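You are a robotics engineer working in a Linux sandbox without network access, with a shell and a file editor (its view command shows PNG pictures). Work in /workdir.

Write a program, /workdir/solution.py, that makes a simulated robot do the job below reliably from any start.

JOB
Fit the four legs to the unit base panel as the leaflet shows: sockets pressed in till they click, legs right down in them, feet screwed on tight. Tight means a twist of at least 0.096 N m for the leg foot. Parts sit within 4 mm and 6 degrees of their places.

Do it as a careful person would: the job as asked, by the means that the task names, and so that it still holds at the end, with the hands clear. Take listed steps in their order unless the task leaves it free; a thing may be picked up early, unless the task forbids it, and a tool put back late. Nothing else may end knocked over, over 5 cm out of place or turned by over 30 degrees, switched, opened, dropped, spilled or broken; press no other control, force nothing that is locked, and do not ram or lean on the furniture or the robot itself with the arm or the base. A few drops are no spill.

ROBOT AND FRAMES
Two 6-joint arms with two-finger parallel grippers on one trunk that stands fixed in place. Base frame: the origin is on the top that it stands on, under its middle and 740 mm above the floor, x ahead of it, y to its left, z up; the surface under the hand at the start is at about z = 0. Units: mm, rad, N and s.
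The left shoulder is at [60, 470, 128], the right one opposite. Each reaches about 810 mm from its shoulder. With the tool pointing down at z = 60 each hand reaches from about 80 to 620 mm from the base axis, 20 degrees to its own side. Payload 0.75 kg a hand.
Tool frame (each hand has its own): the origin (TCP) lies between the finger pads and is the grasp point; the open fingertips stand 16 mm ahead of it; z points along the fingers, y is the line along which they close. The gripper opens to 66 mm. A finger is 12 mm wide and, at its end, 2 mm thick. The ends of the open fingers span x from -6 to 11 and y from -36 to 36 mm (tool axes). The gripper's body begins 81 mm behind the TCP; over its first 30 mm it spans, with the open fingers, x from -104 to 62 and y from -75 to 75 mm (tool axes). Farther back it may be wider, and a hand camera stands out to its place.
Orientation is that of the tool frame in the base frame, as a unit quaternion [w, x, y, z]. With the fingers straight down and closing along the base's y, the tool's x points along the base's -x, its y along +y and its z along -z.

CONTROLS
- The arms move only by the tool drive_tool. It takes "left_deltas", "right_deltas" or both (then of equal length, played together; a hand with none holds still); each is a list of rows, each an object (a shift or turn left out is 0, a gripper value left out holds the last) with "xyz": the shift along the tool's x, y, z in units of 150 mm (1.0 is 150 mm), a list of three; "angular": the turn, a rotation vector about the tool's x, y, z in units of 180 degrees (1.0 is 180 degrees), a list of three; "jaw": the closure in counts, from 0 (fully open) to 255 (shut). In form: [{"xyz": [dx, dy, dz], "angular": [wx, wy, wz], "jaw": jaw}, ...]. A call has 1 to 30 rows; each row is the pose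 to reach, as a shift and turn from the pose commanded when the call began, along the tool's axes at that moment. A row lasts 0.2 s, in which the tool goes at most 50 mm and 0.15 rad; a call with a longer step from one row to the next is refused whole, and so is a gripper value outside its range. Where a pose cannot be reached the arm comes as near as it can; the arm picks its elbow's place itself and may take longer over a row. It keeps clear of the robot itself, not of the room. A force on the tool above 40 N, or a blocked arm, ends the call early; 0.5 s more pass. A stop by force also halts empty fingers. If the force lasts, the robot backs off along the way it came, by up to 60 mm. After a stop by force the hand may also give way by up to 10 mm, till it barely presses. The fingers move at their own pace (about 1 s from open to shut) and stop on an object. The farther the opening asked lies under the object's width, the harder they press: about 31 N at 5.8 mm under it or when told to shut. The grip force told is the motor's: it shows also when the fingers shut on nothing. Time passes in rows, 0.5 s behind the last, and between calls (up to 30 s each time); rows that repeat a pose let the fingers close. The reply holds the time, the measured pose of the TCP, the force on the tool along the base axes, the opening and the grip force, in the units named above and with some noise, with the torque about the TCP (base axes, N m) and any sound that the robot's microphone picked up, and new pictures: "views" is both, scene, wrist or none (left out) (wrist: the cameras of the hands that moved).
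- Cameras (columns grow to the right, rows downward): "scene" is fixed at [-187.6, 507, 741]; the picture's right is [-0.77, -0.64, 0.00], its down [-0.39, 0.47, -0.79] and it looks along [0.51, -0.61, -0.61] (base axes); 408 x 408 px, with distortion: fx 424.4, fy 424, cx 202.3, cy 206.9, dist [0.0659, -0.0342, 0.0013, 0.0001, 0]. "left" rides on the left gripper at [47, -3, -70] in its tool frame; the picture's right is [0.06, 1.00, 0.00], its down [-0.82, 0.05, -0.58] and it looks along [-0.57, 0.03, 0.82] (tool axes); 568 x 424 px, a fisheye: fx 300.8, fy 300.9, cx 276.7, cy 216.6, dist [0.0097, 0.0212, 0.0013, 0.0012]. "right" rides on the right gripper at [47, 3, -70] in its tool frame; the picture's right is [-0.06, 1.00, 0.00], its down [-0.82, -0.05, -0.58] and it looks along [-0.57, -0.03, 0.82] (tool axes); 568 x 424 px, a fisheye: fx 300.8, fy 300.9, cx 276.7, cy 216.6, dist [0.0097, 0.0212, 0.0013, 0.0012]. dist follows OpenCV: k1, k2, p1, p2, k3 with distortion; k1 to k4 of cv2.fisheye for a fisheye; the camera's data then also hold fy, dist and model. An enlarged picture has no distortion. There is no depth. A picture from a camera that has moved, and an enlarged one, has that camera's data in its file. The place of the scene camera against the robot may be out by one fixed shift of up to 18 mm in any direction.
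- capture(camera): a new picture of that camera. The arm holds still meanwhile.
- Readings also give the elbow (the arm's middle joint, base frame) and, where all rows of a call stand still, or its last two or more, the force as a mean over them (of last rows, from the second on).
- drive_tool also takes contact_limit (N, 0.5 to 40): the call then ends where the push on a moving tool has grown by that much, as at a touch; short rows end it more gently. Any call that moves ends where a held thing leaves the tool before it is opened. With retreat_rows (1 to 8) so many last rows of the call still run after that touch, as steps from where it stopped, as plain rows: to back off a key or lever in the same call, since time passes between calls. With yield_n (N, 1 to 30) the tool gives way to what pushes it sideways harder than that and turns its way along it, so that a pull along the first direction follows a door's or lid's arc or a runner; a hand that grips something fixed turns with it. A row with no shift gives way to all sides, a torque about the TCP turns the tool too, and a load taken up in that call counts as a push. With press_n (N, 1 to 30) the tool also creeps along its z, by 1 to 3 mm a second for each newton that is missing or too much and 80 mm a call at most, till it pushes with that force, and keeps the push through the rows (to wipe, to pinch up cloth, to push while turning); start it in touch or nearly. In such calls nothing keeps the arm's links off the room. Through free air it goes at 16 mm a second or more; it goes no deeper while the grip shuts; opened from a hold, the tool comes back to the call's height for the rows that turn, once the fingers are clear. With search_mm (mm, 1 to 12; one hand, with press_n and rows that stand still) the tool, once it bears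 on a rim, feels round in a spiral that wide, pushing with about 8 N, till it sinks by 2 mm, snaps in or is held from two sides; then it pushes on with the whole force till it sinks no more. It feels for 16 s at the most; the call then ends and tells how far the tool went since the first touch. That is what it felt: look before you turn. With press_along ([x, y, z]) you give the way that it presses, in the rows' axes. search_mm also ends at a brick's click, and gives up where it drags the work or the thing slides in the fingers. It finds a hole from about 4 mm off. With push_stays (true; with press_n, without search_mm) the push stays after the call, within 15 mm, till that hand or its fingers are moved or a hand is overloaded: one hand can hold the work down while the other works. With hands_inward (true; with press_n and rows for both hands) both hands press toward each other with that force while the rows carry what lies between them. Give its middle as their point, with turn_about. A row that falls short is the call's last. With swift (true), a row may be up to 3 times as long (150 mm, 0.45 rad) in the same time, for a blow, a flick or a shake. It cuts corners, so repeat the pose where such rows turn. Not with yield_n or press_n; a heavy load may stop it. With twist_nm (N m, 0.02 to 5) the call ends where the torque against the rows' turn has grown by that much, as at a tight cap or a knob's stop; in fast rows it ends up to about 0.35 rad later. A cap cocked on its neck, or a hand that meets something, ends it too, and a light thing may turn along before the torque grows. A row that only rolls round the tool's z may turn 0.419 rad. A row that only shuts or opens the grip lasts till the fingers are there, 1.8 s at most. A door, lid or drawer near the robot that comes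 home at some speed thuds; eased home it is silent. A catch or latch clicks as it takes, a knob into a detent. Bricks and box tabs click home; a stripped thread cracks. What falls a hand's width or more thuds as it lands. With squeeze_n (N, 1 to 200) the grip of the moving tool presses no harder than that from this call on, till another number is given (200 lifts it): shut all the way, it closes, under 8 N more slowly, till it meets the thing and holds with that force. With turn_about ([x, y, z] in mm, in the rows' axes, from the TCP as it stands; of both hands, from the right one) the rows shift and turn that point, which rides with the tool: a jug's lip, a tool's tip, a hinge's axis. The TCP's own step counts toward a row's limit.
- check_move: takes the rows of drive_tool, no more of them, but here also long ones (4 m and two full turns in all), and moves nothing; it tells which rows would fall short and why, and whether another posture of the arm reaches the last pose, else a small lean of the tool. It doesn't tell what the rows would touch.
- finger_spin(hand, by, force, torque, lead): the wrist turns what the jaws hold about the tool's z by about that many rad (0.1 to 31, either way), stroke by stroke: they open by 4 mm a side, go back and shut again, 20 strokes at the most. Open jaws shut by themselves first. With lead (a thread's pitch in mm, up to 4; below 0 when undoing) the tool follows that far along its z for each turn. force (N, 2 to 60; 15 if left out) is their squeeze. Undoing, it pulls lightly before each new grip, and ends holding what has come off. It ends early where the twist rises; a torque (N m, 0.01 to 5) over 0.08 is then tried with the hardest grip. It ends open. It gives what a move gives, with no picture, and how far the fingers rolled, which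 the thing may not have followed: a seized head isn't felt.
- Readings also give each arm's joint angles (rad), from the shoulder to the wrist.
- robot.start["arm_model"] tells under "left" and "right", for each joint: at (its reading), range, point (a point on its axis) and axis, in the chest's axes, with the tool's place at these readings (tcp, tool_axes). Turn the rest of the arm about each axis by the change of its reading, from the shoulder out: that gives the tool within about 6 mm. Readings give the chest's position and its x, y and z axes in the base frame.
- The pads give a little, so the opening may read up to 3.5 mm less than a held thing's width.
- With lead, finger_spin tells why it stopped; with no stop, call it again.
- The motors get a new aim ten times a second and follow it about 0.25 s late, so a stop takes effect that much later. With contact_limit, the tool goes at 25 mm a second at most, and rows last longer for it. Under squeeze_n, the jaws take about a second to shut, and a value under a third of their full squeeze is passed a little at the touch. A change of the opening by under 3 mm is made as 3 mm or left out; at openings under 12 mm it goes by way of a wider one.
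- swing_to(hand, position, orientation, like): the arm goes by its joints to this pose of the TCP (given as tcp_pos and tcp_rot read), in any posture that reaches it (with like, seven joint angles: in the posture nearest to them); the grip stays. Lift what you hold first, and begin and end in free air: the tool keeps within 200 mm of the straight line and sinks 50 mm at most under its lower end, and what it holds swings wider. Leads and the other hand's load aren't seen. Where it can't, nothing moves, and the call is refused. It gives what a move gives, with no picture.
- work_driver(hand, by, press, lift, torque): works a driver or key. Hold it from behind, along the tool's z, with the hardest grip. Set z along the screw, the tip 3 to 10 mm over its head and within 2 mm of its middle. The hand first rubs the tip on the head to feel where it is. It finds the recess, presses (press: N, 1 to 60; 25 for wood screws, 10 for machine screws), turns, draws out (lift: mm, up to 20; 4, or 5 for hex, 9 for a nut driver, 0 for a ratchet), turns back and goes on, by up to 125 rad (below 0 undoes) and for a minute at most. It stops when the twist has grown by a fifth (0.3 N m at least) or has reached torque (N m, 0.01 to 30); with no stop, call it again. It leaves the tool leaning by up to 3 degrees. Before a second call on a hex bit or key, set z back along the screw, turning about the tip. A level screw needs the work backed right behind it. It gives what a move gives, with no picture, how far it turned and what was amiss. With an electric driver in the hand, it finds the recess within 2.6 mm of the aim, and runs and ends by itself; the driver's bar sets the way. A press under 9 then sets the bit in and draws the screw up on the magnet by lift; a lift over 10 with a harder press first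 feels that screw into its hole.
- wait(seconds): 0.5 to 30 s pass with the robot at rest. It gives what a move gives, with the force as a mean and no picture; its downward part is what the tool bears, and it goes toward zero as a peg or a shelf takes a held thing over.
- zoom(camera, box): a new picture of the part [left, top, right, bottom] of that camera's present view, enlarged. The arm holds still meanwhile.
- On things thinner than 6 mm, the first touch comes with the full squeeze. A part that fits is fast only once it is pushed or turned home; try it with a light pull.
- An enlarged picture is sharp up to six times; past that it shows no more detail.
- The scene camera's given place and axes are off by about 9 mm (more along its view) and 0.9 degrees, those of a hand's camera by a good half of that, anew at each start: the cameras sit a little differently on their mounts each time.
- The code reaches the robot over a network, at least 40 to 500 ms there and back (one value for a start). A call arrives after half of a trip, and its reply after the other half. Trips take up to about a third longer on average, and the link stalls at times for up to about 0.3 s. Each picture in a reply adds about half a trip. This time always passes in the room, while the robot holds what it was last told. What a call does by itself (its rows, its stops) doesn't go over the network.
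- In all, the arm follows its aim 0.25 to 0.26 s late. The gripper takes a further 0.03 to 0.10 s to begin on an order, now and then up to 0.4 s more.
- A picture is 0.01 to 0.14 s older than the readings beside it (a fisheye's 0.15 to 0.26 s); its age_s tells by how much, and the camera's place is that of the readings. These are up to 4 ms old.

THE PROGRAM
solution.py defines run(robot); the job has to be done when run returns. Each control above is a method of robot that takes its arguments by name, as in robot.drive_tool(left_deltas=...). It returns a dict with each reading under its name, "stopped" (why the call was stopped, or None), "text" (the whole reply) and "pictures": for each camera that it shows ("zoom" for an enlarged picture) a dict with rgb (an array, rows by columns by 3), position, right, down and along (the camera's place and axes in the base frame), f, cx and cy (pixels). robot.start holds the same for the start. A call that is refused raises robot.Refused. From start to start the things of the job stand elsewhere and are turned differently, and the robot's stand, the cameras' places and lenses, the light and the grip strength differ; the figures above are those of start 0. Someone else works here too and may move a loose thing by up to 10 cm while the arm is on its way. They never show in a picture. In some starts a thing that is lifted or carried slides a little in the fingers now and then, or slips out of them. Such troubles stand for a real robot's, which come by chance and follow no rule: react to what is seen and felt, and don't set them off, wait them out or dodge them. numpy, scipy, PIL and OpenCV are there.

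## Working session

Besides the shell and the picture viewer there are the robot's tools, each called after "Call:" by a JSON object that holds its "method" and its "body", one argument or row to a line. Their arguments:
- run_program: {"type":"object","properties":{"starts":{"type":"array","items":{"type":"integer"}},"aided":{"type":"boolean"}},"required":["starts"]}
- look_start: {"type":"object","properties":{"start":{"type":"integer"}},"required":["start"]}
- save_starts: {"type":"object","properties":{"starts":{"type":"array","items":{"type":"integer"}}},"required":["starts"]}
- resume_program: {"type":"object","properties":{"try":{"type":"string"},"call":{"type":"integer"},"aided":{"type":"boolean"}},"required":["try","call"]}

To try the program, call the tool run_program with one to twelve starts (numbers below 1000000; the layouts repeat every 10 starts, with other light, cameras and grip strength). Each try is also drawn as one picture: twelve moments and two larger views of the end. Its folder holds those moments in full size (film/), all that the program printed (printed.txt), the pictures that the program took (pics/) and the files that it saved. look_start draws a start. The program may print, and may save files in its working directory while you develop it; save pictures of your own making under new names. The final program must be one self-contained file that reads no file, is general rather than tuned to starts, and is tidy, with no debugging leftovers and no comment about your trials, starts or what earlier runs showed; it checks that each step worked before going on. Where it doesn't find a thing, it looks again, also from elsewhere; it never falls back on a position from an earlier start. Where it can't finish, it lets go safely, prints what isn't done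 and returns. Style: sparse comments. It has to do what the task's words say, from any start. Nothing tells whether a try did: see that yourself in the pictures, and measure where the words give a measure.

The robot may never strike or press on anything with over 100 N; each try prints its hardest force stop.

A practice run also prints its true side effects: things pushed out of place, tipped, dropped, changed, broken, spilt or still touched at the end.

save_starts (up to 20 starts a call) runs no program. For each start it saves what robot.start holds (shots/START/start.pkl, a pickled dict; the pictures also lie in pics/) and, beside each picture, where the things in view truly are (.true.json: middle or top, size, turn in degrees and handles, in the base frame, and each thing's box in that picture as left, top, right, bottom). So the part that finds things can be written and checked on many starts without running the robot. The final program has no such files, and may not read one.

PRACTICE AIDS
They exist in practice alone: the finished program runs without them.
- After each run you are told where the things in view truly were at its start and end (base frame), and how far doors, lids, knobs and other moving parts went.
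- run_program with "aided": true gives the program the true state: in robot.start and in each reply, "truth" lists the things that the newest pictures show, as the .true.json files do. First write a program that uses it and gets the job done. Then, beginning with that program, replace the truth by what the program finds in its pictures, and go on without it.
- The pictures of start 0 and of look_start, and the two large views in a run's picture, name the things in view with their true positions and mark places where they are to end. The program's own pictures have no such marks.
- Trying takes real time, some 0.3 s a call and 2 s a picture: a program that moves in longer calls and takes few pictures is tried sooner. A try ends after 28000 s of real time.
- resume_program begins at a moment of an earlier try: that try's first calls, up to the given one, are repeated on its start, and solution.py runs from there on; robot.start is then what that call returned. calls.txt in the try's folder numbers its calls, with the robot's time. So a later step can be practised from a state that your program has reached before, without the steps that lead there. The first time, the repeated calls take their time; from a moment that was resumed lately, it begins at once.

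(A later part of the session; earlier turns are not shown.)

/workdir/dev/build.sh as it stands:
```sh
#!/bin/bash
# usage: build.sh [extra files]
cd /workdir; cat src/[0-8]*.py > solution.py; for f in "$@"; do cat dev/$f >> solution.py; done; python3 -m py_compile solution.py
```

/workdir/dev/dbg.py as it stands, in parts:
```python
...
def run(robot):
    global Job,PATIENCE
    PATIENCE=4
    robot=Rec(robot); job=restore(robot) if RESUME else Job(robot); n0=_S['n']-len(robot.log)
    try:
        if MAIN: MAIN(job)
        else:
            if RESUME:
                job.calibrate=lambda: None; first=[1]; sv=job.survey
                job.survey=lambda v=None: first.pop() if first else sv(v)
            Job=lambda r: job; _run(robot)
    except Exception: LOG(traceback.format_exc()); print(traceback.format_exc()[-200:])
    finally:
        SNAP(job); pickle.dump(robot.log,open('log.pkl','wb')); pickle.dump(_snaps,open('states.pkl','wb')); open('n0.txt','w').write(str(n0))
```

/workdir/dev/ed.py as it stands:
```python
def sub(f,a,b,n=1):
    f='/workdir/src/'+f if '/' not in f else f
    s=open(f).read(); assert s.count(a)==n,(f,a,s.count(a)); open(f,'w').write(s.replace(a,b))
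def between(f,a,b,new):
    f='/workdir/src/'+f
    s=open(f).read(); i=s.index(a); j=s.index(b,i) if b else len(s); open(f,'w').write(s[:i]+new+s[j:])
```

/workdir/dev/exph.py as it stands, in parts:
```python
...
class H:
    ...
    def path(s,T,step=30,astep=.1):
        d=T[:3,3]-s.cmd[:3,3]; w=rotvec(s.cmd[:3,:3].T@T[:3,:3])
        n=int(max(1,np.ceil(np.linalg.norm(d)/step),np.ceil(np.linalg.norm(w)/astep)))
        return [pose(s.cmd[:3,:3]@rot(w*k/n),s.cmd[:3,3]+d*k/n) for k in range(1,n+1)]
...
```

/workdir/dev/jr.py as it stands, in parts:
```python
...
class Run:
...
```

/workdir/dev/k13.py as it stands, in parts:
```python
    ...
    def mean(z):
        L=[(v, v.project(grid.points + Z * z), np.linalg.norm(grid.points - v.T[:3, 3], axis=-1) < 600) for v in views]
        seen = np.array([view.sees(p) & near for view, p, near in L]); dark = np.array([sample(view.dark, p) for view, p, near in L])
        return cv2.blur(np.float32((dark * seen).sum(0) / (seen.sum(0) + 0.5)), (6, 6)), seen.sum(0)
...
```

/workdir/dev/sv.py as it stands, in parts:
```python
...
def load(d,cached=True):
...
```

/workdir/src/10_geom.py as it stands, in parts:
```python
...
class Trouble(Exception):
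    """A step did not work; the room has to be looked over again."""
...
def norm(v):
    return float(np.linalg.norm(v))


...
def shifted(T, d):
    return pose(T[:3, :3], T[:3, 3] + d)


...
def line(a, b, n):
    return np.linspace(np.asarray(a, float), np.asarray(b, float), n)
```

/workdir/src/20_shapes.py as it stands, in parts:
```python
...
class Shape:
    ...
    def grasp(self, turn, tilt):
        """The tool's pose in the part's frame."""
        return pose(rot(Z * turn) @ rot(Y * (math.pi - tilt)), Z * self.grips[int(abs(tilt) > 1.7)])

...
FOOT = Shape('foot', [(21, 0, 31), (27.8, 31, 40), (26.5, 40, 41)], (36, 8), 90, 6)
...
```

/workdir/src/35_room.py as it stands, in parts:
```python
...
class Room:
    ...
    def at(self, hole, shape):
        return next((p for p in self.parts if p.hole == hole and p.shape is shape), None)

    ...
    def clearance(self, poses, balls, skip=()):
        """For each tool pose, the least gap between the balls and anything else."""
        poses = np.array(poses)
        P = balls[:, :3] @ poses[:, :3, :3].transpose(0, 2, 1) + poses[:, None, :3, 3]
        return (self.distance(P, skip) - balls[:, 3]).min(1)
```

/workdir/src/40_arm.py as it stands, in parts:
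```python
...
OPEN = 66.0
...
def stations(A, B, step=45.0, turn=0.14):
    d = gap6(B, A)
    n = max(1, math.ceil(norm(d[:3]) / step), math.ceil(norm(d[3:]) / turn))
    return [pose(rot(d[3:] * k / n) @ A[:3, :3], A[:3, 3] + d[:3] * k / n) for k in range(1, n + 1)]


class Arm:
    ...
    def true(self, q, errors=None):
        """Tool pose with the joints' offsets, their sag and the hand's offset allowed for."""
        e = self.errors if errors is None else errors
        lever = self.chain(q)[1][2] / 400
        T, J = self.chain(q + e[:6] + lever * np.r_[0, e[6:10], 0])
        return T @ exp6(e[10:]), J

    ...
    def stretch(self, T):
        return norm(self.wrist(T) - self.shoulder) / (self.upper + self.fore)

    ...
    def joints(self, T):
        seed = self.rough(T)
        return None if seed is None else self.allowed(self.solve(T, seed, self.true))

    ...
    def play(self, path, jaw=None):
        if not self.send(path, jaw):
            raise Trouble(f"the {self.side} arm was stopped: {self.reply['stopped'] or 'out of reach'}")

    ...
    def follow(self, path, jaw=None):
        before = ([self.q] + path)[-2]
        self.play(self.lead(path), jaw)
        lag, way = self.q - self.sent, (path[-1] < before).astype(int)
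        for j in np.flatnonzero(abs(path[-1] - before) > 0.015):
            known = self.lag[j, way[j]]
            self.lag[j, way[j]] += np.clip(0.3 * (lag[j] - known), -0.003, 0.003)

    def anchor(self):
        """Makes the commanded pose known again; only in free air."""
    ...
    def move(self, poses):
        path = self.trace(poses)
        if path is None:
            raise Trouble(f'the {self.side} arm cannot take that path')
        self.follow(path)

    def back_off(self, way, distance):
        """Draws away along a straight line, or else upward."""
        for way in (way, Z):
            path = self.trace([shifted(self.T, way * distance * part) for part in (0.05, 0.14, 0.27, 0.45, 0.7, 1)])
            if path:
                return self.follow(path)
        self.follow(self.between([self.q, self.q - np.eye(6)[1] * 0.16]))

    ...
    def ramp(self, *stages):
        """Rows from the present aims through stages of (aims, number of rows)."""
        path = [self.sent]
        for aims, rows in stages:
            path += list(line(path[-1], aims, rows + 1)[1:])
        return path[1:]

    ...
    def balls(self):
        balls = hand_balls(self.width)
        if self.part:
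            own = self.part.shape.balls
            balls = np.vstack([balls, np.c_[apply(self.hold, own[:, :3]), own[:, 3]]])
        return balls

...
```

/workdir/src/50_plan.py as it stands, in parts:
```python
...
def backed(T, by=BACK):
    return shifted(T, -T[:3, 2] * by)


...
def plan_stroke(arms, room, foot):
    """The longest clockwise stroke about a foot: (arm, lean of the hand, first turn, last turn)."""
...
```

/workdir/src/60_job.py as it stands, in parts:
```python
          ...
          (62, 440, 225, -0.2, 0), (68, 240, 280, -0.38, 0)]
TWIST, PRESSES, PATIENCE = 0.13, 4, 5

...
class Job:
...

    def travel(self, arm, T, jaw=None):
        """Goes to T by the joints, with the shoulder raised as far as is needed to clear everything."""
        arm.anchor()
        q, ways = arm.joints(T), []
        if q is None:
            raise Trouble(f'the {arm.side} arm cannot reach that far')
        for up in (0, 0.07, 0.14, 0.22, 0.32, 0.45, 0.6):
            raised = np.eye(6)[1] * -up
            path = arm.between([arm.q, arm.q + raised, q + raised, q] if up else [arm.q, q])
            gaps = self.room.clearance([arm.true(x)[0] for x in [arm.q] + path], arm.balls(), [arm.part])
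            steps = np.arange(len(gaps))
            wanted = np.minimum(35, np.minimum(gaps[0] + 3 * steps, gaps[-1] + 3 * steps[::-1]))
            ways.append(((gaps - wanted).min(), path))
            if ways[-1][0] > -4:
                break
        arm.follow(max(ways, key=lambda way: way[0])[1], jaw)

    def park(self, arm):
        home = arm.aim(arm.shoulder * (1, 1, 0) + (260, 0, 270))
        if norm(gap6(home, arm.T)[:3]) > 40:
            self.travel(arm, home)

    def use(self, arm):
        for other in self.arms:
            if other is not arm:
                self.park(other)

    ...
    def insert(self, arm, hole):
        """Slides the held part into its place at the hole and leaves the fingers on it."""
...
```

Call:
{"method": "run_program", "body": {
  "starts": [58,66,68,61],
  "aided": true
}}

```text
start 58: the program ran to its end; ended at 1802 s after 1252 calls; force stops 0; side effects: none; picture: runs/037_start58/film.png
truly, at the start (base frame, mm): unit leg middle [215.0, -415.0, 48.0], turned -108.0 degrees; unit leg middle [367.0, -423.0, 48.0], turned -151.0 degrees; unit leg middle [435.0, -379.0, 48.0], turned -87.0 degrees; unit leg middle [520.0, -400.0, 48.0], turned -100.0 degrees; leg socket middle [426.0, 283.0, 23.0], turned 25.0 degrees; leg foot middle [233.0, -506.0, 21.0], turned -119.0 degrees; leg socket middle [486.0, 181.0, 22.0], turned -68.0 degrees; leg foot middle [576.0, -613.0, 21.0], turned -146.0 degrees; leg socket middle [271.0, 225.0, 22.0], turned -172.0 degrees; leg foot middle [480.0, -521.0, 21.0], turned -7.0 degrees; leg socket middle [338.0, 138.0, 28.0], turned -90.0 degrees; leg foot middle [221.0, -599.0, 21.0], turned 70.0 degrees; unit base panel middle [400.0, -150.0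, 9.0], turned -90.0 degrees
truly, at the end (base frame, mm): unit leg middle [317.0, -286.0, 71.0], turned 9.0 degrees; unit leg middle [477.0, -6.0, 71.0], turned 59.0 degrees; unit leg middle [477.0, -287.0, 71.0], turned 172.0 degrees; unit leg middle [317.0, -6.0, 71.0], turned 61.0 degrees; leg socket middle [476.0, -286.0, 28.0], turned -164.0 degrees; leg foot middle [317.0, -286.0, 122.0], turned 178.0 degrees; leg socket middle [477.0, -6.0, 28.0], turned -106.0 degrees; leg foot middle [317.0, -6.0, 122.0], turned 45.0 degrees; leg socket middle [316.0, -286.0, 28.0], turned -66.0 degrees; leg foot middle [477.0, -6.0, 122.0], turned -16.0 degrees; leg socket middle [317.0, -6.0, 28.0], turned -111.0 degrees; unit base panel middle [397.0, -146.0, 9.0], turned -90.0 degrees
All sockets, legs and feet are fitted.

start 66: the program ran to its end; ended at 1524 s after 1171 calls; force stops 0; side effects: none; picture: runs/037_start66/film.png
truly, at the start (base frame, mm): unit leg middle [134.0, -322.0, 48.0], turned -169.0 degrees; unit leg middle [350.0, -395.0, 48.0], turned -82.0 degrees; unit leg middle [505.0, -333.0, 48.0], turned 151.0 degrees; unit leg middle [572.0, -308.0, 48.0], turned -151.0 degrees; leg socket middle [445.0, 339.0, 22.0], turned -98.0 degrees; leg foot middle [493.0, -436.0, 21.0], turned 91.0 degrees; leg socket middle [461.0, 129.0, 22.0], turned 169.0 degrees; leg foot middle [217.0, -371.0, 21.0], turned 28.0 degrees; leg socket middle [153.0, 149.0, 22.0], turned -20.0 degrees; leg foot middle [297.0, -518.0, 21.0], turned -110.0 degrees; leg socket middle [266.0, 180.0, 22.0], turned 128.0 degrees; leg foot middle [494.0, -559.0, 21.0], turned -135.0 degrees; unit base panel middle [400.0, -100.0, 9.0],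 turned -90.0 degrees
truly, at the end (base frame, mm): unit leg middle [315.0, -245.0, 71.0], turned -86.0 degrees; unit leg middle [465.0, 41.0, 71.0], turned -69.0 degrees; unit leg middle [305.0, 36.0, 71.0], turned 88.0 degrees; unit leg middle [474.0, -239.0, 71.0], turned 111.0 degrees; leg socket middle [305.0, 35.0, 28.0], turned -134.0 degrees; leg foot middle [475.0, -239.0, 122.0], turned 13.0 degrees; leg socket middle [314.0, -244.0, 28.0], turned 170.0 degrees; leg foot middle [315.0, -245.0, 122.0], turned -40.0 degrees; leg socket middle [474.0, -239.0, 28.0], turned -106.0 degrees; leg foot middle [465.0, 41.0, 122.0], turned -86.0 degrees; leg socket middle [464.0, 41.0, 28.0], turned -113.0 degrees; leg foot middle [305.0, 36.0, 122.0], turned -169.0 degrees
All sockets, legs and feet are fitted.

start 68: the program ran to its end; ended at 1732 s after 1256 calls; force stops 0; side effects: none; picture: runs/037_start68/film.png
truly, at the start (base frame, mm): unit leg middle [215.0, -415.0, 48.0], turned -108.0 degrees; unit leg middle [367.0, -423.0, 48.0], turned -151.0 degrees; unit leg middle [435.0, -379.0, 48.0], turned -87.0 degrees; unit leg middle [520.0, -400.0, 48.0], turned -100.0 degrees; leg socket middle [426.0, 283.0, 23.0], turned 25.0 degrees; leg foot middle [233.0, -506.0, 21.0], turned -119.0 degrees; leg socket middle [486.0, 181.0, 22.0], turned -68.0 degrees; leg foot middle [576.0, -613.0, 21.0], turned -146.0 degrees; leg socket middle [271.0, 225.0, 22.0], turned -172.0 degrees; leg foot middle [480.0, -521.0, 21.0], turned -7.0 degrees; leg socket middle [338.0, 138.0, 28.0], turned -90.0 degrees; leg foot middle [221.0, -599.0, 21.0], turned 70.0 degrees; unit base panel middle [400.0, -150.0, 9.0], turned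 -90.0 degrees
truly, at the end (base frame, mm): unit leg middle [322.0, -299.0, 71.0], turned -49.0 degrees; unit leg middle [495.0, -27.0, 71.0], turned 68.0 degrees; unit leg middle [481.0, -307.0, 71.0], turned 174.0 degrees; unit leg middle [335.0, -19.0, 71.0], turned 57.0 degrees; leg socket middle [481.0, -307.0, 28.0], turned -155.0 degrees; leg foot middle [322.0, -299.0, 122.0], turned 178.0 degrees; leg socket middle [495.0, -27.0, 28.0], turned -109.0 degrees; leg foot middle [335.0, -19.0, 122.0], turned 41.0 degrees; leg socket middle [321.0, -299.0, 28.0], turned 15.0 degrees; leg foot middle [495.0, -27.0, 122.0], turned -8.0 degrees; leg socket middle [335.0, -19.0, 28.0], turned -109.0 degrees; leg foot middle [481.0, -307.0, 122.0], turned 25.0 degrees; unit base panel middle [408.0, -163.0, 9.0], turned -93.0 degrees
All sockets, legs and feet are fitted.

start 61: the program ran to its end; ended at 2249 s after 1746 calls; force stops 8, the hardest at 40 N; side effects: none; picture: runs/037_start61/film.png
truly, at the start (base frame, mm): unit leg middle [252.0, -438.0, 48.0], turned 76.0 degrees; unit leg middle [337.0, -387.0, 48.0], turned -113.0 degrees; unit leg middle [412.0, -398.0, 48.0], turned 125.0 degrees; unit leg middle [453.0, -471.0, 48.0], turned -70.0 degrees; leg socket middle [483.0, 222.0, 22.0], turned -99.0 degrees; leg foot middle [135.0, -345.0, 21.0], turned 62.0 degrees; leg socket middle [483.0, 141.0, 22.0], turned 5.0 degrees; leg foot middle [218.0, -217.0, 21.0], turned 174.0 degrees; leg socket middle [275.0, 213.0, 22.0], turned -97.0 degrees; leg foot middle [551.0, -507.0, 21.0], turned 157.0 degrees; leg socket middle [338.0, 138.0, 28.0], turned -90.0 degrees; leg foot middle [338.0, -520.0, 21.0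], turned -51.0 degrees; unit base panel middle [400.0, -150.0, 9.0], turned -90.0 degrees
truly, at the end (base frame, mm): unit leg middle [317.0, -290.0, 71.0], turned 33.0 degrees; unit leg middle [476.0, -9.0, 71.0], turned 14.0 degrees; unit leg middle [316.0, -9.0, 71.0], turned -156.0 degrees; unit leg middle [476.0, -289.0, 71.0], turned -154.0 degrees; leg socket middle [476.0, -9.0, 28.0], turned -152.0 degrees; leg foot middle [317.0, -290.0, 122.0], turned -22.0 degrees; leg socket middle [476.0, -289.0, 28.0], turned -75.0 degrees; leg foot middle [316.0, -9.0, 122.0], turned -140.0 degrees; leg socket middle [316.0, -289.0, 28.0], turned 2.0 degrees; leg foot middle [476.0, -9.0, 122.0], turned -83.0 degrees; leg socket middle [316.0, -9.0, 28.0], turned -107.0 degrees; leg foot middle [476.0, -289.0, 122.0], turned -105.0 degrees; unit base panel middle [396.0, -149.0, 9.0], turned -90.0 degrees
Trouble: the right arm was stopped: stopped in row 6 (right hand): the force on the tool passed its limit at 40 N (the readings are from after the stop); the commanded pose is now the measured one
Trouble: the right arm was stopped: stopped in row 7 (right hand): the force on the tool passed its limit at 40 N (the readings are from after the stop); the commanded pose is now the measured one
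Trouble: the right arm was stopped: stopped in row 4 (right hand): the force on the tool passed its limit at 40 N (the readings are from after the stop); the commanded pose is now the measured one
Trouble: the right arm was stopped: stopped in row 7 (right hand): the force on the tool passed its limit at 40 N (the readings are from after the stop); the commanded pose is now the measured one
Trouble: the right arm was stopped: stopped in row 20 (right hand): the force on the tool passed its limit at 40 N (the readings are from after the stop); the commanded pose is now the measured one
Trouble: the right arm was stopped: stopped in row 10 (right hand): the force on the tool passed its limit at 40 N (the readings are from after the stop); the commanded pose is now the measured one
Trouble: the right arm was stopped: stopped in row 25 (right hand): the force on the tool passed its limit at 40 N (the readings are from after the stop); the commanded pose is now the measured one
Trouble: the right arm was stopped: stopped in row 7 (right hand): the force on the tool passed its limit at 40 N (the readings are from after the stop); the commanded pose is now the measured one
All sockets, legs and feet are fitted.
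```

```bash
cd /workdir && python3 dev/dg.py 037 | cut -c1-260; cat dev/fh.py | head -20; cat dev/tr.py
```

```text
== 037_start58 ['1251', '1796s']
   carries 14 | 3r t44 s110 n12 k1 short=-1 T 0.48/39 | 1r t30 s160 n9 k1 short=-1 T 0.54/57 | 2r t0 s190 n7 k1 short=0 T 0.33/46 | 0r t0 s190 n7 k1 short=0 T 0.48/50
   weak 312:leg 119/0.62, short 9.70@25
== 037_start61 ['1745', '2243s']
   534 ! row 6 (right hand): the force on the tool passed its limit at 40 N (the readings are from after the sto
   534 #### trouble the right arm was stopped: row 6 (right hand): the force on the tool passed its limit at 40 
   614 ! row 7 (right hand): the force on the tool passed its limit at 40 N (the readings are from after the sto
   614 #### trouble the right arm was stopped: row 7 (right hand): the force on the tool passed its limit at 40 
   694 ! row 4 (right hand): the force on the tool passed its limit at 40 N (the readings are from after the sto
   694 #### trouble the right arm was stopped: row 4 (right hand): the force on the tool passed its limit at 40 
   822 ! row 7 (right hand): the force on the tool passed its limit at 40 N (the readings are from after the sto
   822 #### trouble the right arm was stopped: row 7 (right hand): the force on the tool passed its limit at 40 
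   1005 ! row 20 (right hand): the force on the tool passed its limit at 40 N (the readings are from after the st
   1005 #### trouble the right arm was stopped: row 20 (right hand): the force on the tool passed its limit at 40
   1085 ! row 10 (right hand): the force on the tool passed its limit at 40 N (the readings are from after the st
   1085 #### trouble the right arm was stopped: row 10 (right hand): the force on the tool passed its limit at 40
   1165 ! row 25 (right hand): the force on the tool passed its limit at 40 N (the readings are from after the st
   1165 #### trouble the right arm was stopped: row 25 (right hand): the force on the tool passed its limit at 40
   1245 ! row 7 (right hand): the force on the tool passed its limit at 40 N (the readings are from after the sto
   1245 #### trouble the right arm was stopped: row 7 (right hand): the force on the tool passed its limit at 40 
   carries 14 | 3r t44 s120 n3 k0 short=5  | 3r t44 s120 n1 k0 short=-112  | 3r t44 s120 n1 k0 short=130  | 3r t44 s120 n4 k0 short=18  | 3r t44 s120 n3 k1 short=1 T 0.40/32 | 1r t30 s170 n2 k0 short=25 
   weak 1534:foot 78/0.70, 1545:foot 43/0.68
== 037_start66 ['1170', '1519s']
   carries 13 | 3l t44 s120 n11 k1 short=1 T 0.53/-52 | 1l t0 s190 n7 k1 short=1 T 0.13/-24 | 2r t0 s190 n7 k1 short=0 T 0.20/40 | 0r t0 s190 n7 k1 short=0 T 0.41/39
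   weak 394:leg 140/0.74, 405:leg 102/0.71, short 7.34@25
== 037_start68 ['1255', '1726s']
   carries 14 | 3r t44 s110 n12 k1 short=1 T 0.33/44 | 1r t30 s160 n9 k1 short=1 T 0.30/29 | 2r t0 s190 n7 k1 short=1 T 0.34/35 | 0r t0 s190 n7 k1 short=-1 T 0.38/58
   weak 246:socket 92/0.73, 310:leg 130/0.68
   moved 177:socket 1mm 5deg
import glob,re,sys,numpy as np
for d in sorted(sum([glob.glob('/workdir/runs/%s*'%a) for a in sys.argv[1:]],[])):
    kind=None; out=[]; pz=0
    for l in open(d+'/log.txt'):
        w=l.split()
        if len(w)<4 or not w[0].isdigit(): continue
        g=[float(x) for x in re.findall(r'-?\d+\.\d*',l.split('[')[-1])] if '[' in l else []
        if w[2]=='panel' and w[3]!='None' and float(w[4])>.6 and len(g)>=6: pz+=g[2]
        if w[2]=='----': kind=w[4]; hole=w[5]+w[6][0]; hs=[]
        if kind!='foot': continue
        if w[2]=='truth' and w[3]=='over' and 'leg [' in l:
            f,g2=[np.array(eval(x)) for x in re.findall(r'(?:foot|leg) (\[.*?\])',l)[:2]]; over=(f[2]-134,np.linalg.norm((f-g2)[:2])); hs=[]
        if w[2]=='sunk': hs.append(float(w[4]))
        if w[2]=='truth' and w[3]=='placed' and hs:
            out.append('%s o%d/%.0f h%.1f n%d pz%.0f%s'%(hole,*over,hs[-1],len(hs),pz,'' if ', 13' in l.split(';')[0] else ' !'+l.split(';')[0][-30:])); kind=None
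    print(d[-2:],' | '.join(out))
import sys,glob,pickle,re,numpy as np
# context of each trouble, with true jumps of parts
for d in sorted(sum([glob.glob('/workdir/runs/%s*'%a) for a in sys.argv[1:]],[])):
    L=open(d+'/log.txt').read().split('\n')
    for i,l in enumerate(L):
        if '####' in l or ('!' in l and 'force' in l):
            print('==',d.split('/')[-1]); print('\n'.join(re.sub(' +',' ',x)[:170] for x in L[max(0,i-5):i+1] if 'STOCK' not in x))
```

```bash
cd /workdir && python3 - <<'EOF'
import pickle,numpy as np
np.set_printoptions(suppress=True,linewidth=220,precision=2)
L=pickle.load(open('runs/037_start61/log.pkl','rb'))
for i,(n,kw,r) in enumerate(L):
    if r.get('stopped') and 'force' in r['stopped']:
        print('---',i+1,n,len(kw.get('right_deltas',[])),r['stopped'][:30])
        for j in (i-1,i):
            q=L[j][2]
            if 'right_tcp_pos' in q: print('  ',q['right_tcp_pos'],q['right_joint angles'],'F',q['right_wrist_force'],'w',q['right_width'],'elb',q['right_elbow'])
EOF
```

```text
--- 534 drive_tool 26 stopped in row 6 (right hand):
   [429.1, -8.3, 220.4] [1.066, 0.747, 0.0, 0.557, -0.522, 1.571, 1.079] F [0.3, -0.6, 1.3] w 65.6 elb [180.2, -252.8, 308.1]
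--- 614 drive_tool 29 stopped in row 7 (right hand):
   [427.8, -11.5, 251.9] [1.058, 0.693, 0.0, 0.552, -0.496, 1.56, 1.042] F [-4.5, -8.8, -2.7] w 65.9 elb [177.0, -263.0, 320.9]
--- 694 drive_tool 29 stopped in row 4 (right hand):
   [425.0, -3.5, 228.8] [1.105, 0.733, 0.0, 0.59, -0.625, 1.545, 1.271] F [-2.8, -7.3, -0.4] w 65.9 elb [169.9, -250.9, 311.0]
--- 822 drive_tool 28 stopped in row 7 (right hand):
   [430.7, -14.8, 241.5] [1.049, 0.675, 0.0, 0.616, -0.494, 1.525, 1.035] F [-12.2, -24.1, -12.6] w 65.6 elb [177.1, -266.9, 325.0]
--- 1005 drive_tool 30 stopped in row 20 (right hand)
   [316.4, -15.9, 219.9] [1.023, 0.658, 0.0, 0.609, 0.093, 1.852, -0.147] F [5.6, 7.0, 4.6] w 65.9 elb [180.0, -273.0, 329.1]
--- 1085 drive_tool 28 stopped in row 10 (right hand)
   [307.2, -1.8, 191.4] [1.115, 0.71, 0.0, 0.613, -0.084, 1.831, 0.644] F [11.0, 21.9, 10.2] w 65.9 elb [165.9, -253.9, 316.8]
--- 1165 drive_tool 28 stopped in row 25 (right hand)
   [331.6, -17.9, 197.7] [0.935, 0.696, 0.0, 0.634, 0.257, 1.826, -0.984] F [13.2, 16.3, 10.0] w 65.9 elb [201.1, -277.9, 319.9]
--- 1245 drive_tool 28 stopped in row 7 (right hand):
   [301.9, -2.9, 195.4] [1.15, 0.705, 0.0, 0.614, -0.157, 1.847, 0.93] F [2.0, 4.0, 2.4] w 65.9 elb [157.9, -251.0, 318.1]
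```

```bash
cd /workdir && grep -n -B4 "^[0-9]* [0-9]*s #### " runs/037_start61/log.txt | grep -v "STOCK\|   ! \|truth" | cut -c1-150 | head -40; python3 - <<'EOF'
import pickle,numpy as np
np.set_printoptions(suppress=True,linewidth=220,precision=2)
L=pickle.load(open('runs/037_start61/log.pkl','rb'))
for i in list(range(527,535))+list(range(1000,1006)):
    n,kw,r=L[i]
    print(i+1,n,len(kw.get('right_deltas',[])),r.get('right_tcp_pos'),r.get('right_joint angles'),r.get('right_wrist_force'),r.get('right_width'))
print(L[533][2]['text'][:900])
EOF
```

```text
194-527 623s at [ 0.7  0.8  0.3  0.1 -0.5  0.1]
195-529 630s stroke 10.69 [ -0.  -0. -10.] False 0.13 q6 20 F1 1.3 [-6.6  0.3  0.2]
198:534 636s #### trouble the right arm was stopped: stopped in row 6 (right hand): the force on the tool passed its limit at 40 N (the readings are f
--
203-607 724s at [ 0.   0.2 -0.6 -0.1  0.1  0.5]
204-609 731s stroke 8.42 [ -0.  -0. -10.] False 0.13 q6 23 F1 1.3 [-5.3  0.8 -2.4]
207:614 737s #### trouble the right arm was stopped: stopped in row 7 (right hand): the force on the tool passed its limit at 40 N (the readings are f
--
212-687 826s at [-0.2  0.5  1.8  0.2 -0.3  0.3]
213-689 832s stroke 6.96 [ -0.  -0. -10.] False 0.12 q6 15 F1 1.3 [-5.8 -0.1 -2.6]
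216:694 838s #### trouble the right arm was stopped: stopped in row 4 (right hand): the force on the tool passed its limit at 40 N (the readings are f
--
233-815 998s at [ 1.4 -0.1  2.   0.3 -0.2 -0.3]
234-817 1005s stroke 2.26 [ -0.  -0. -10.] False 0.23 q6 22 F1 1.3 [-6.7 -0.2 -0. ]
237:822 1012s #### trouble the right arm was stopped: stopped in row 7 (right hand): the force on the tool passed its limit at 40 N (the readings are 
--
276-998 1236s at [-1.  -0.3 -0.7 -0.6  0.7  0.5]
277-1000 1244s stroke 11.25 [ -0.  -0. -10.] False 0.15 q6 -1 F1 0.5 [-5.5  2.1 -0.2]
280:1005 1253s #### trouble the right arm was stopped: stopped in row 20 (right hand): the force on the tool passed its limit at 40 N (the readings ar
--
285-1078 1339s at [ 0.1  0.6  3.3 -0.1  0.2  0.2]
286-1080 1346s stroke 9.24 [ -0.  -0. -10.] False 0.14 q6 7 F1 0.4 [-3.9  2.  -0.8]
289:1085 1354s #### trouble the right arm was stopped: stopped in row 10 (right hand): the force on the tool passed its limit at 40 N (the readings ar
--
294-1158 1443s at [ 0.8 -0.1  1.3 -0.2  0.1  0.3]
295-1160 1450s stroke 7.72 [ -0.  -0. -10.] False 0.16 q6 5 F1 0.5 [-4.8  1.5 -0.3]
298:1165 1460s #### trouble the right arm was stopped: stopped in row 25 (right hand): the force on the tool passed its limit at 40 N (the readings ar
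--
303-1238 1550s at [-0.6  0.5 -0.6 -0.2  0.3  0.1]
304-1240 1558s stroke 4.80 [ -0.  -0. -10.] False 0.11 q6 -1 F1 0.9 [-5.6  2.8 -0.3]
307:1245 1564s #### trouble the right arm was stopped: stopped in row 7 (right hand): the force on the tool passed its limit at 40 N (the readings are
528 drive_tool 1 [479.7, -8.6, 149.9] [0.616, 0.846, 0.0, 0.696, 0.757, 1.365, -1.333] [-16.8, -11.6, -0.9] 53.7
529 drive_tool 21 [472.4, -8.5, 143.7] [1.026, 0.833, 0.0, 0.688, -0.618, 1.375, 1.295] [-9.6, -23.8, 12.5] 53.7
530 drive_tool 3 [473.1, -8.8, 143.8] [1.025, 0.838, 0.0, 0.675, -0.616, 1.384, 1.295] [-10.0, -17.4, -5.2] 53.7
531 drive_tool 1 [472.9, -9.3, 144.1] [1.025, 0.838, 0.0, 0.674, -0.616, 1.388, 1.293] [-12.5, -20.4, -7.1] 65.6
532 drive_tool 6 [426.0, 1.0, 196.9] [1.107, 0.806, 0.0, 0.553, -0.623, 1.571, 1.267] [-1.5, -4.1, -9.3] 65.6
533 capture 0 None None None None
534 drive_tool 26 [429.1, -8.3, 220.4] [1.066, 0.747, 0.0, 0.557, -0.522, 1.571, 1.079] [0.3, -0.6, 1.3] 65.6
535 swing_to 0 [428.7, -8.4, 215.4] [1.066, 0.747, 0.0, 0.571, -0.52, 1.564, 1.08] [4.5, 8.3, 9.2] 65.6
1001 drive_tool 3 [311.3, -6.6, 145.7] [1.225, 0.651, 0.0, 0.925, -0.41, 1.606, 1.653] [2.4, 12.6, 8.3] 53.7
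1002 drive_tool 1 [311.7, -6.1, 144.6] [1.225, 0.651, 0.0, 0.929, -0.408, 1.6, 1.655] [5.9, 17.1, 5.6] 65.9
1003 drive_tool 6 [283.5, 8.7, 212.4] [1.285, 0.747, 0.0, 0.525, -0.431, 1.902, 1.576] [-9.0, -31.9, -11.2] 65.9
1004 capture 0 None None None None
1005 drive_tool 30 [316.4, -15.9, 219.9] [1.023, 0.658, 0.0, 0.609, 0.093, 1.852, -0.147] [5.6, 7.0, 4.6] 65.9
1006 swing_to 0 [316.7, -16.1, 216.5] [1.023, 0.663, 0.0, 0.611, 0.091, 1.854, -0.143] [3.7, 6.8, 8.8] 65.9
t: 636.0
left_tcp_pos: [309.9, 472.2, 276.6]
left_tcp_rot: [0.003, -0.01, 1.0, 0.002]
left_wrist_force: [0.1, 0.2, -0.8]
left_moment: [0.0, -0.01, -0.01]
left_width: 65.6
left_finger_force: 0.1
left_joint angles: [-0.007, -0.354, 0.0, 1.77, -0.003, 1.719, 0.012]
left_elbow: [12.0, 469.9, 430.1]
right_tcp_pos: [429.1, -8.3, 220.4]
right_tcp_rot: [0.286, 0.041, 0.957, -0.009]
right_wrist_force: [0.3, -0.6, 1.3]
right_moment: [-0.24, 0.27, -0.1]
right_width: 65.6
right_finger_force: 0.1
right_joint angles: [1.066, 0.747, 0.0, 0.557, -0.522, 1.571, 1.079]
right_elbow: [180.2, -252.8, 308.1]
right joints allow a turn about the tool's z of: [1.92, -4.014]
chest position: [-0.1, 0.0, 127.9]
chest axes: [[1.0, 0.0, 0.0], [0.0, 1.0, 0.0], [0.0, 0.0, 1.0]]
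stops so far: 1, the hardest at 40 N
stopped in row 6 (right hand): the force on the tool passed its limit at 40 N (the readings are from after
```

```bash
cd /workdir && sed -n 1,60p dev/jr.py; cat dev/c8.py | head -40
```

```text
exec(open('/workdir/dev/lib.py').read())
import os
class Run:
    def __init__(s,d):
        s.d=d=glob.glob('/workdir/runs/'+d+'*')[0]; s.log=pickle.load(open(d+'/log.pkl','rb')); s.arms={}
        s.n0=int(open(d+'/n0.txt').read()) if os.path.exists(d+'/n0.txt') else 0
        s.states=pickle.load(open(d+'/states.pkl','rb')); st=s.states[max(s.states)]; s.panel=st['panel']; s.parts=st['parts']
        for dic in st['arms']:
            a=Arm.__new__(Arm); a.__dict__.update(dic); s.arms[a.side]=a; a.wide['rgb']=np.full((424,568,3),100,np.uint8)
        fs=[f for f in sorted(glob.glob(d+'/pics/*.png'),key=lambda f:int(os.path.basename(f).split('_')[0]))]
        ks=[i for i,(n,kw,r) in enumerate(s.log) if n in('capture','zoom')]
        s.files={k+1+s.n0:f for k,f in zip(ks,fs[len(fs)-len(ks):])}
    def call(s,n): return s.log[n-1-s.n0]
    def room(s,n):
        st=s.states[max(k for k in s.states if k<=n)]; r=Room([a.shoulder for a in s.arms.values()]); r.panel,r.leaflet,r.vacated,r.unknown=st['panel'],st['leaflet'],st['vacated'],False
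        for name,T,hole,done,_ in st['parts']:
            p=Part(next(x for x in SHAPES if x.name==name),T); p.hole,p.done=hole,done; r.parts.append(p)
        return r
    def arm(s,n,side):
        a=s.arms[side]
        r=next(r for _,_,r in s.log[:n-s.n0][::-1] if side+'_tcp_pos' in r); a.take(r); return a
    def view(s,n):
        f=s.files[n]; pic=json.load(open(f[:-4]+'.json')); pic['rgb']=cv2.imread(f)[...,::-1]
        if 'f' not in pic: pic['f']=pic['fx']
        a=s.arm(n,s.call(n)[1]['camera']); v=View(pic,a.T@a.mount,a.q); v.hide_fingers(a.T,a.width); v.tool=a.T; v.width=a.width
        return v
    def survey(s,a,b): return [s.view(n) for n in s.files if a<n<=b and s.call(n)[0]=='capture' and s.call(n)[1]['camera']!='scene']
    def sheet(s,ns,cols=4,f=.5):
        ims=[]
        for n in ns:
            im=gam(cv2.imread(s.files[n])[...,::-1],.6); cv2.putText(im,str(n),(5,25),0,.9,(0,0,255),2); ims.append(im)
        sheet(ims,cols,f=f)
def overlay(v,S,T,col=(0,0,255),im=None):
    im=gam(v.rgb,.6) if im is None else im
    p=v.project(apply(T,S.outline(apply(inv(T),v.T[:3,3]))[0])); dots(im,p[v.sees(p)],col); return im
exec(open('/workdir/dev/sv.py').read().split("if __name__")[0])
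LOG=lambda *a:None
for d,D in [(d,D) for D in eval(sys.argv[2]) for d in sorted(glob.glob('/workdir/runs/01[12]_*'))[eval('slice(%s)'%sys.argv[1])]]:
    start,log,out=pickle.load(open(d+'/log.pkl','rb')); tr=truth_of(log)
    class Rb: Refused=KeyError
    rb=Rb(); rb.start=start; job=Job(rb); room=job.room; room.unknown=False
    for t in tr:
        c=np.array(t['centre'],float)+(D[0],D[1],0)*np.array(D[3] or 'panel' in t['name'] or 'leaflet' in t['name'])
        if 'panel' in t['name']: room.panel=pose(rot(Z*D[2]*DEG),c+Z*9)
        elif 'leaflet' in t['name']: room.leaflet=pose(rot(Z*(t['yaw']+90)*DEG),c*[1,1,0])@pose(p=(-96,0,0))
        else:
            S={'socket':SOCKET,'leg':LEG,'foot':FOOT}[t['name'].split()[-1]]; R=rot(Z*t['yaw']*DEG)@rot(Y*t['tilt']*DEG)
            room.parts.append(Part(S,pose(R,c-R@S.middle)))
    t0=time.time(); out=[]
    while job.missing() and len(out)<30:
      try:
        S,k=job.missing()[0]
        part,arm,g,stop=plan_carry(job.arms,room,S,k)
        c=strain(arm,room,[part.T@g],hand_balls(66),[part])
        out.append('%s%d%s %.0f(%.0f)%s'%(S.name[0],k,arm.side[0],angle(g[:3,2],-Z)/DEG*np.sign(g[2,0]*-1+1e-9),c,'' if stop is None else '>%s'%stop[:2,3].round()))
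        if stop is not None: part.T=stop
        else:
            part.T=room.seat(k,S); part.hole=k; job.fast.add((S,k))
            if S is FOOT:
                a,tilt,f,l=plan_stroke(job.arms,room,part); out.append('[%s %.0f %.0f]'%(a.side[0],tilt/DEG,(f-l)/DEG))
      except Trouble as e: out.append('FAIL %s%d %s'%(S.name,k,e)); break
    print(D,d[-7:],' '.join(out),'%.0fs'%(time.time()-t0))
```

```bash
cd /workdir && cat > dev/ph.py <<'EOF'
exec(open('/workdir/dev/jr.py').read())
R=Run('037_start61'); a=R.arms['right']; print('crook',a.crook,a.upper,a.fore,a.hand_length)
for d in sorted(glob.glob('runs/02[4-9]_*')+glob.glob('runs/03[0-9]_*')):
    if not os.path.exists(d+'/log.pkl'): continue
    L=pickle.load(open(d+'/log.pkl','rb')); rows=[]; st=[]
    for i,(n,kw,r) in enumerate(L):
        for s in('left','right'):
            if n=='drive_tool' and s+'_deltas' in kw:
                b=r[s+'_joint angles'][3]-a.crook; F=norm(r[s+'_wrist_force'])
                if r[s+'_width']>60 and len(kw[s+'_deltas'])>3: rows.append((b,F))
                if r['stopped'] and 'force' in r['stopped']: st.append('%d:%s%.2f/w%d'%(i+1,s[0],b,r[s+'_width']))
    rows=np.array(rows)
    if len(rows)<50: continue
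    print(d[5:],'minbend %.2f'%rows[:,0].min(),' '.join('%2.0f'%rows[(rows[:,0]>=lo)&(rows[:,0]<hi),1].max(initial=0) for lo,hi in((0,.35),(.35,.45),(.45,.55),(.55,.7),(.7,1),(1,3))),' '.join(st))
EOF
python3 dev/ph.py
```

```text
crook 0.1960613407008407 305.8825591661284 299.9904891591285 199.70926368135247
024_start1 minbend 0.38  0 35 39 35 33 25 
024_start2 minbend 0.35 35 10 34 36 32 24 204:r1.07/w40
024_start3 minbend 0.27 33 31 31 33 28 25 
024_start6 minbend 0.37  0 34 36 31 32 22 
024_start7 minbend 0.32 32 33 37 15 27 21 136:l0.77/w40 269:r1.56/w38
025_start20 minbend 0.37  0 28 31 31 28 23 
025_start24 minbend 0.32 32 32 35 33 27 24 
026_start24 minbend 0.75  0  0  0  0 28 18 
027_start25 minbend 0.36  0 36 37 34 29 25 662:r0.39/w32
027_start27 minbend 0.30 18 33 33 32 31 21 
027_start28 minbend 0.41  0  8 33 32 30 23 
027_start29 minbend 0.39  0 33 32 34 27 25 
028_start24 minbend 0.38  0 36  0 30 27 26 
029_start30 minbend 0.23 31 30 28 32 28 24 
029_start31 minbend 0.38  0 36 35 36 29 25 
029_start32 minbend 0.31 35 10 36 35 33 25 
029_start33 minbend 0.29 34 31 30 32 28 25 
029_start34 minbend 0.30 33 31 31 32 32 25 
029_start35 minbend 0.40  0 35 37 34 28 24 
030_start36 minbend 0.42  0 34 36 32 31 22 
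030_start37 minbend 0.44  0 31 30 31 30 21 
030_start38 minbend 0.41  0 31 32 32 25 22 
030_start39 minbend 0.40  0 32 35 33 27 25 
030_start40 minbend 0.31 33 30 33 32 27 21 273:r1.07/w40
030_start41 minbend 0.38  0 38 38 35 29 25 
030_start42 minbend 0.32 34 34 33 34 29 25 
030_start43 minbend 0.25 15 31 29 32 28 24 
030_start44 minbend 0.35 30 32 33 32 31 23 
030_start45 minbend 0.47  0  0 34 32 33 24 
031_start24 minbend 0.75  0  0  0  0 28 20 
033_start51 minbend 0.35 20 35 38 35 29 25 
033_start56 minbend 0.45  0 34 33 35 31 21 
033_start58 minbend 0.42  0 31 31 31 30 23 
034_start56 minbend 0.46  0  0 35 33 32 21 
034_start58 minbend 0.39  0 32 32 31 29 23 
037_start58 minbend 0.40  0 32 33 31 25 21 
037_start61 minbend 0.33 35 37 35 36 30 26 534:r0.36/w65 614:r0.36/w65 694:r0.39/w65 822:r0.42/w65 1005:r0.41/w65 1085:r0.42/w65 1165:r0.44/w65 1245:r0.42/w65
037_start66 minbend 0.46  0  0 35 33 30 22 
037_start68 minbend 0.38  0 31 31 32 26 23 
```

```bash
cd /workdir && cat dev/resume.sh; cat dev/t5.py; grep -n "strokes" runs/037_start61/log.txt; python3 -c "
import pickle;print(sorted(pickle.load(open('runs/037_start61/states.pkl','rb'))))"
```

```text
#!/bin/bash
# resume.sh RUN CALL [extra files]: debug build that starts from a saved state
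cd /workdir; r=$1; n=$2; shift 2; dev/build.sh dbg.py "$@"
python3 - >> solution.py <<P
import pickle,glob,zlib,base64
s=pickle.load(open(glob.glob('/workdir/runs/$r*')[0]+'/states.pkl','rb'))
print('RESUME=%r'%base64.b64encode(zlib.compress(pickle.dumps(($n,s[$n])))))
P
def MAIN(job):
    S=job.missing()[0][0]; rng=np.random.default_rng(SEED); room=job.room
    for part in [p for p in room.parts if p.shape is S and p.hole is None][:NDROP]:
        try:
            place=Place(room,S,part.T,[part]); cost,arm,grasp=best_carry(job.arms,place,place)
            a=part.middle; job.pick(arm,part,grasp)
            for _ in range(50):
                b=apply(room.panel,HOLES[rng.integers(4)]); p=a+(b-a)*rng.uniform(.2,1); p[2]=rng.uniform(130,190)+(S is FOOT)*20
                T=arm.aim(p,rng.uniform(0,.5),rng.uniform(-1,1))
                if arm.joints(T) is not None and room.clearance([T],arm.balls(),[part])[0]>15: break
            job.travel(arm,T); arm.grip(OPEN); arm.part=None; room.parts.remove(part); LOG('dropped',p); room.unknown=True
            arm.back_off(Z,30); room.unknown=False
        except Trouble as e: LOG('#### test',e); job.free_hands()
    job.robot.wait(seconds=3)
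    SNAP(job); finish(job,S)
def finish(job,S):
    global PATIENCE
    PATIENCE=2
    miss=job.missing; job.missing=lambda:[m for m in miss() if m[0] is S]
    job.screw=lambda foot: job.fast.add((FOOT,foot.hole)); job.thread_left=lambda f:0
    sv=job.survey
    def survey(v=None):
        if job.missing():
            sv(v); LOG('TRUE',[(t['name'].split()[-1],[int(x) for x in t['centre']],int(t['tilt'])) for t in job.robot.capture(camera='scene')['truth'] if S.name==t['name'].split()[-1]])
    job.survey=survey; job.work(None); print('left',len(job.missing()))
184:485 562s strokes 3 right 44.00 120.00
201:596 707s strokes 3 right 44.00 120.00
210:676 809s strokes 3 right 44.00 120.00
219:756 907s strokes 3 right 44.00 120.00
240:884 1083s strokes 3 right 44.00 120.00
270:971 1197s strokes 1 right 30.00 170.00
283:1067 1321s strokes 1 right 20.00 170.00
292:1147 1426s strokes 1 right 20.00 170.00
301:1227 1532s strokes 1 right 20.00 170.00
310:1307 1632s strokes 1 right 20.00 170.00
345:1411 1774s strokes 2 right 0.00 190.00
389:1564 1992s strokes 0 right 0.00 190.00
[102, 140, 175, 204, 239, 269, 305, 341, 377, 413, 449, 485, 596, 676, 756, 884, 935, 971, 1067, 1147, 1227, 1307, 1374, 1411, 1530, 1564, 1745, 1746]
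```

```bash
cd /workdir && cat > dev/t6.py <<'EOF'
def MAIN(job):
    room=job.room; foot=room.at(3,FOOT)
    arm,tilt,first,last=plan_stroke(job.arms,room,foot); job.use(arm)
    A,B=[backed(foot.T@FOOT.grasp(t,tilt)) for t in(first,last)]
    bw=arm.between
    for slow in (1,2,3,1,2,3):
        def between(c):
            p=[c[0]]+bw(c); return [q for a,b in zip(p,p[1:]) for q in line(a,b,slow+1)[1:]]
        arm.between=between; out=[]
        for k in range(4):
            for T in (B,A):
                n=0
                while n<6:
                    try: job.travel(arm,T,OPEN); break
                    except Trouble as e: n+=1
                out.append(n)
                if T is B:
                    try: arm.move(stations(arm.T,shifted(arm.T,arm.T[:3,2]*30),10)); arm.back_off(-arm.T[:3,2],30)
                    except Trouble: out.append('x')
        print(slow,out)
EOF
dev/resume.sh 037_start61 596 t6.py
```

```text
(no output)
```

Call:
{"method": "resume_program", "body": {
  "try": "037_start61",
  "call": 596
}}

```text
start 61: the program crashed; ended at 1464 s after 222 calls; force stops 39, the hardest at 40 N; side effects: none; picture: runs/038_start61/film.png
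truly, at the start (base frame, mm): unit leg middle [252.0, -438.0, 48.0], turned 76.0 degrees; unit leg middle [337.0, -387.0, 48.0], turned -113.0 degrees; unit leg middle [412.0, -398.0, 48.0], turned 125.0 degrees; unit leg middle [453.0, -471.0, 48.0], turned -70.0 degrees; leg socket middle [483.0, 222.0, 22.0], turned -99.0 degrees; leg foot middle [135.0, -345.0, 21.0], turned 62.0 degrees; leg socket middle [483.0, 141.0, 22.0], turned 5.0 degrees; leg foot middle [218.0, -217.0, 21.0], turned 174.0 degrees; leg socket middle [275.0, 213.0, 22.0], turned -97.0 degrees; leg foot middle [551.0, -507.0, 21.0], turned 157.0 degrees; leg socket middle [338.0, 138.0, 28.0], turned -90.0 degrees; leg foot middle [338.0, -520.0, 21.0], turned -51.0 degrees; unit base panel middle [400.0, -150.0, 9.0], turned -90.0 degrees
truly, at the end (base frame, mm): unit leg middle [320.0, -289.0, 71.0], turned 141.0 degrees; unit leg middle [479.0, -8.0, 71.0], turned -65.0 degrees; unit leg middle [318.0, -9.0, 71.0], turned 177.0 degrees; unit leg middle [480.0, -288.0, 71.0], turned -45.0 degrees; leg socket middle [478.0, -8.0, 28.0], turned -141.0 degrees; leg foot middle [135.0, -345.0, 21.0], turned 62.0 degrees; leg socket middle [480.0, -288.0, 28.0], turned -70.0 degrees; leg foot middle [218.0, -217.0, 21.0], turned 174.0 degrees; leg socket middle [320.0, -289.0, 28.0], turned 7.0 degrees; leg foot middle [479.0, -8.0, 130.0], turned -157.0 degrees; leg socket middle [318.0, -9.0, 28.0], turned -101.0 degrees; leg foot middle [338.0, -520.0, 21.0], turned -51.0 degrees; leaflet middle [670.0, -97.0, 133.0], turned -84.0 degrees; unit base panel middle [399.0, -148.0, 9.0], turned -90.0 degrees
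1 [0, 2, 0, 1, 0, 4, 2, 1]
2 [1, 2, 0, 1, 0, 1, 0, 1]
3 [0, 1, 1, 1, 0, 1, 0, 1]
1 [0, 1, 1, 0, 0, 1, 0, 2]
2 [0, 1, 0, 1, 0, 1, 0, 1]
3 [1, 2, 0, 1, 0, 1, 1, 2]
Traceback (most recent call last):
  File "solution.py", line 1716, in run
    SNAP(job); pickle.dump(robot.log,open('log.pkl','wb')); pickle.dump(_snaps,open('states.pkl','wb')); open('n0.txt','w').write(str(n0))
    ~~~~^^^^^
  File "solution.py", line 1688, in SNAP
    _snaps[_S['n']]=pickle.loads(pickle.dumps(dict(arms=arms,panel=r.panel,leaflet=r.leaflet,vacated=r.vacated,
                                 ~~~~~~~~~~~~^^^^^^^^^^^^^^^^^^^^^^^^^^^^^^^^^^^^^^^^^^^^^^^^^^^^^^^^^^^^^^^^^^
AttributeError: Can't get local object 'MAIN.<locals>.between'
```

```bash
cd /workdir && cat > /tmp/p.py <<'EOF'
import sys; sys.path.insert(0,'dev')
from ed import *
f='60_job.py'
between(f,"    def travel(self, arm, T, jaw=None):","    def park(self, arm):",'''    def route(self, arm, q):
        """A path to the joint angles q, with the shoulder raised as far as is needed to clear everything."""
        ways = []
        for up in (0, 0.07, 0.14, 0.22, 0.32, 0.45, 0.6):
            raised = np.eye(6)[1] * -up
            path = arm.between([arm.q, arm.q + raised, q + raised, q] if up else [arm.q, q])
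            gaps = self.room.clearance([arm.true(x)[0] for x in [arm.q] + path], arm.balls(), [arm.part])
            steps = np.arange(len(gaps))
            wanted = np.minimum(35, np.minimum(gaps[0] + 3 * steps, gaps[-1] + 3 * steps[::-1]))
            ways.append(((gaps - wanted).min(), path))
            if ways[-1][0] > -4:
                break
        return max(ways, key=lambda way: way[0])[1]

    def travel(self, arm, T, jaw=None):
        q = arm.joints(T)
        if q is None:
            raise Trouble(f'the {arm.side} arm cannot reach that far')
        for left in reversed(range(6)):
            arm.anchor()
            try:
                return arm.follow(self.route(arm, q), jaw)
            except Trouble:
                # Near full stretch the joints' friction alone can read as a force that stops the arm.
                if not left or 'force' not in (arm.reply['stopped'] or '') or arm.stretch(arm.T) < 0.93:
                    raise

''')
sub(f,"TWIST, PRESSES, PATIENCE = 0.13, 4, 5","TWIST, PRESSES, PATIENCE = 0.13, 4, 7")
EOF
python3 /tmp/p.py; sed -i 's/PATIENCE=4/PATIENCE=6/' dev/dbg.py
cat > dev/t6.py <<'EOF'
def MAIN(job):
    room=job.room; foot=room.at(3,FOOT)
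    arm,tilt,first,last=plan_stroke(job.arms,room,foot); job.use(arm)
    A,B=[backed(foot.T@FOOT.grasp(t,tilt)) for t in(first,last)]
    cnt=lambda: sum(1 for n,k,r in job.robot.log if r.get('stopped'))
    route=job.route
    def r2(arm,q):
        tuck=np.array([0,-.25,.35,0,-.1,0]); return arm.between([arm.q,arm.q+tuck,q+tuck,q])
    def r3(arm,q):
        tuck=np.array([0,-.15,.15,0,0,0]); return arm.between([arm.q,arm.q+tuck,q+tuck,q])
    for mode in ('plain','relax','tuck','tuck2'):
        out=[]; job.route={'tuck':r2,'tuck2':r3}.get(mode,route)
        for k in range(5):
            for T in (B,A):
                n=cnt()
                try:
                    if mode=='relax': arm.play(arm.ramp((arm.q-arm.lag.mean(1),3)))
                    job.travel(arm,T,OPEN)
                    out.append(cnt()-n)
                    if T is B: arm.move(stations(arm.T,shifted(arm.T,arm.T[:3,2]*30),10)); arm.back_off(-arm.T[:3,2],30)
                except Trouble: out.append('x')
        print(mode,out)
    print(arm.joints(A).round(2).tolist(),arm.joints(B).round(2).tolist())
EOF
dev/resume.sh 037_start61 596 t6.py
```

```text
(no output)
```

Call:
{"method": "resume_program", "body": {
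  "try": "037_start61",
  "call": 596
}}

```text
start 61: the program ran to its end; ended at 1061 s after 134 calls; force stops 22, the hardest at 40 N; side effects: none; picture: runs/039_start61/film.png
truly, at the start (base frame, mm): unit leg middle [252.0, -438.0, 48.0], turned 76.0 degrees; unit leg middle [337.0, -387.0, 48.0], turned -113.0 degrees; unit leg middle [412.0, -398.0, 48.0], turned 125.0 degrees; unit leg middle [453.0, -471.0, 48.0], turned -70.0 degrees; leg socket middle [483.0, 222.0, 22.0], turned -99.0 degrees; leg foot middle [135.0, -345.0, 21.0], turned 62.0 degrees; leg socket middle [483.0, 141.0, 22.0], turned 5.0 degrees; leg foot middle [218.0, -217.0, 21.0], turned 174.0 degrees; leg socket middle [275.0, 213.0, 22.0], turned -97.0 degrees; leg foot middle [551.0, -507.0, 21.0], turned 157.0 degrees; leg socket middle [338.0, 138.0, 28.0], turned -90.0 degrees; leg foot middle [338.0, -520.0, 21.0], turned -51.0 degrees; unit base panel middle [400.0, -150.0, 9.0], turned -90.0 degrees
truly, at the end (base frame, mm): unit leg middle [320.0, -289.0, 71.0], turned 141.0 degrees; unit leg middle [479.0, -8.0, 71.0], turned -65.0 degrees; unit leg middle [318.0, -9.0, 71.0], turned 177.0 degrees; unit leg middle [480.0, -288.0, 71.0], turned -45.0 degrees; leg socket middle [478.0, -8.0, 28.0], turned -141.0 degrees; leg foot middle [135.0, -345.0, 21.0], turned 62.0 degrees; leg socket middle [480.0, -288.0, 28.0], turned -70.0 degrees; leg foot middle [218.0, -217.0, 21.0], turned 174.0 degrees; leg socket middle [320.0, -289.0, 28.0], turned 7.0 degrees; leg foot middle [479.0, -8.0, 130.0], turned -157.0 degrees; leg socket middle [318.0, -9.0, 28.0], turned -101.0 degrees; leg foot middle [338.0, -520.0, 21.0], turned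 -51.0 degrees; leaflet middle [670.0, -97.0, 133.0], turned -84.0 degrees; unit base panel middle [399.0, -148.0, 9.0], turned -90.0 degrees
plain [0, 2, 0, 1, 0, 4, 1, 1, 0, 1]
relax [2, 2, 2, 'x', 0, 2, 0, 1, 1, 1]
tuck [0, 0, 0, 0, 0, 0, 0, 0, 0, 0]
tuck2 [0, 0, 0, 0, 0, 0, 0, 0, 0, 0]
[0.53, 0.79, 0.61, 0.75, 1.53, -1.31] [1.13, 0.81, 0.59, -0.73, 1.55, 1.27]
```

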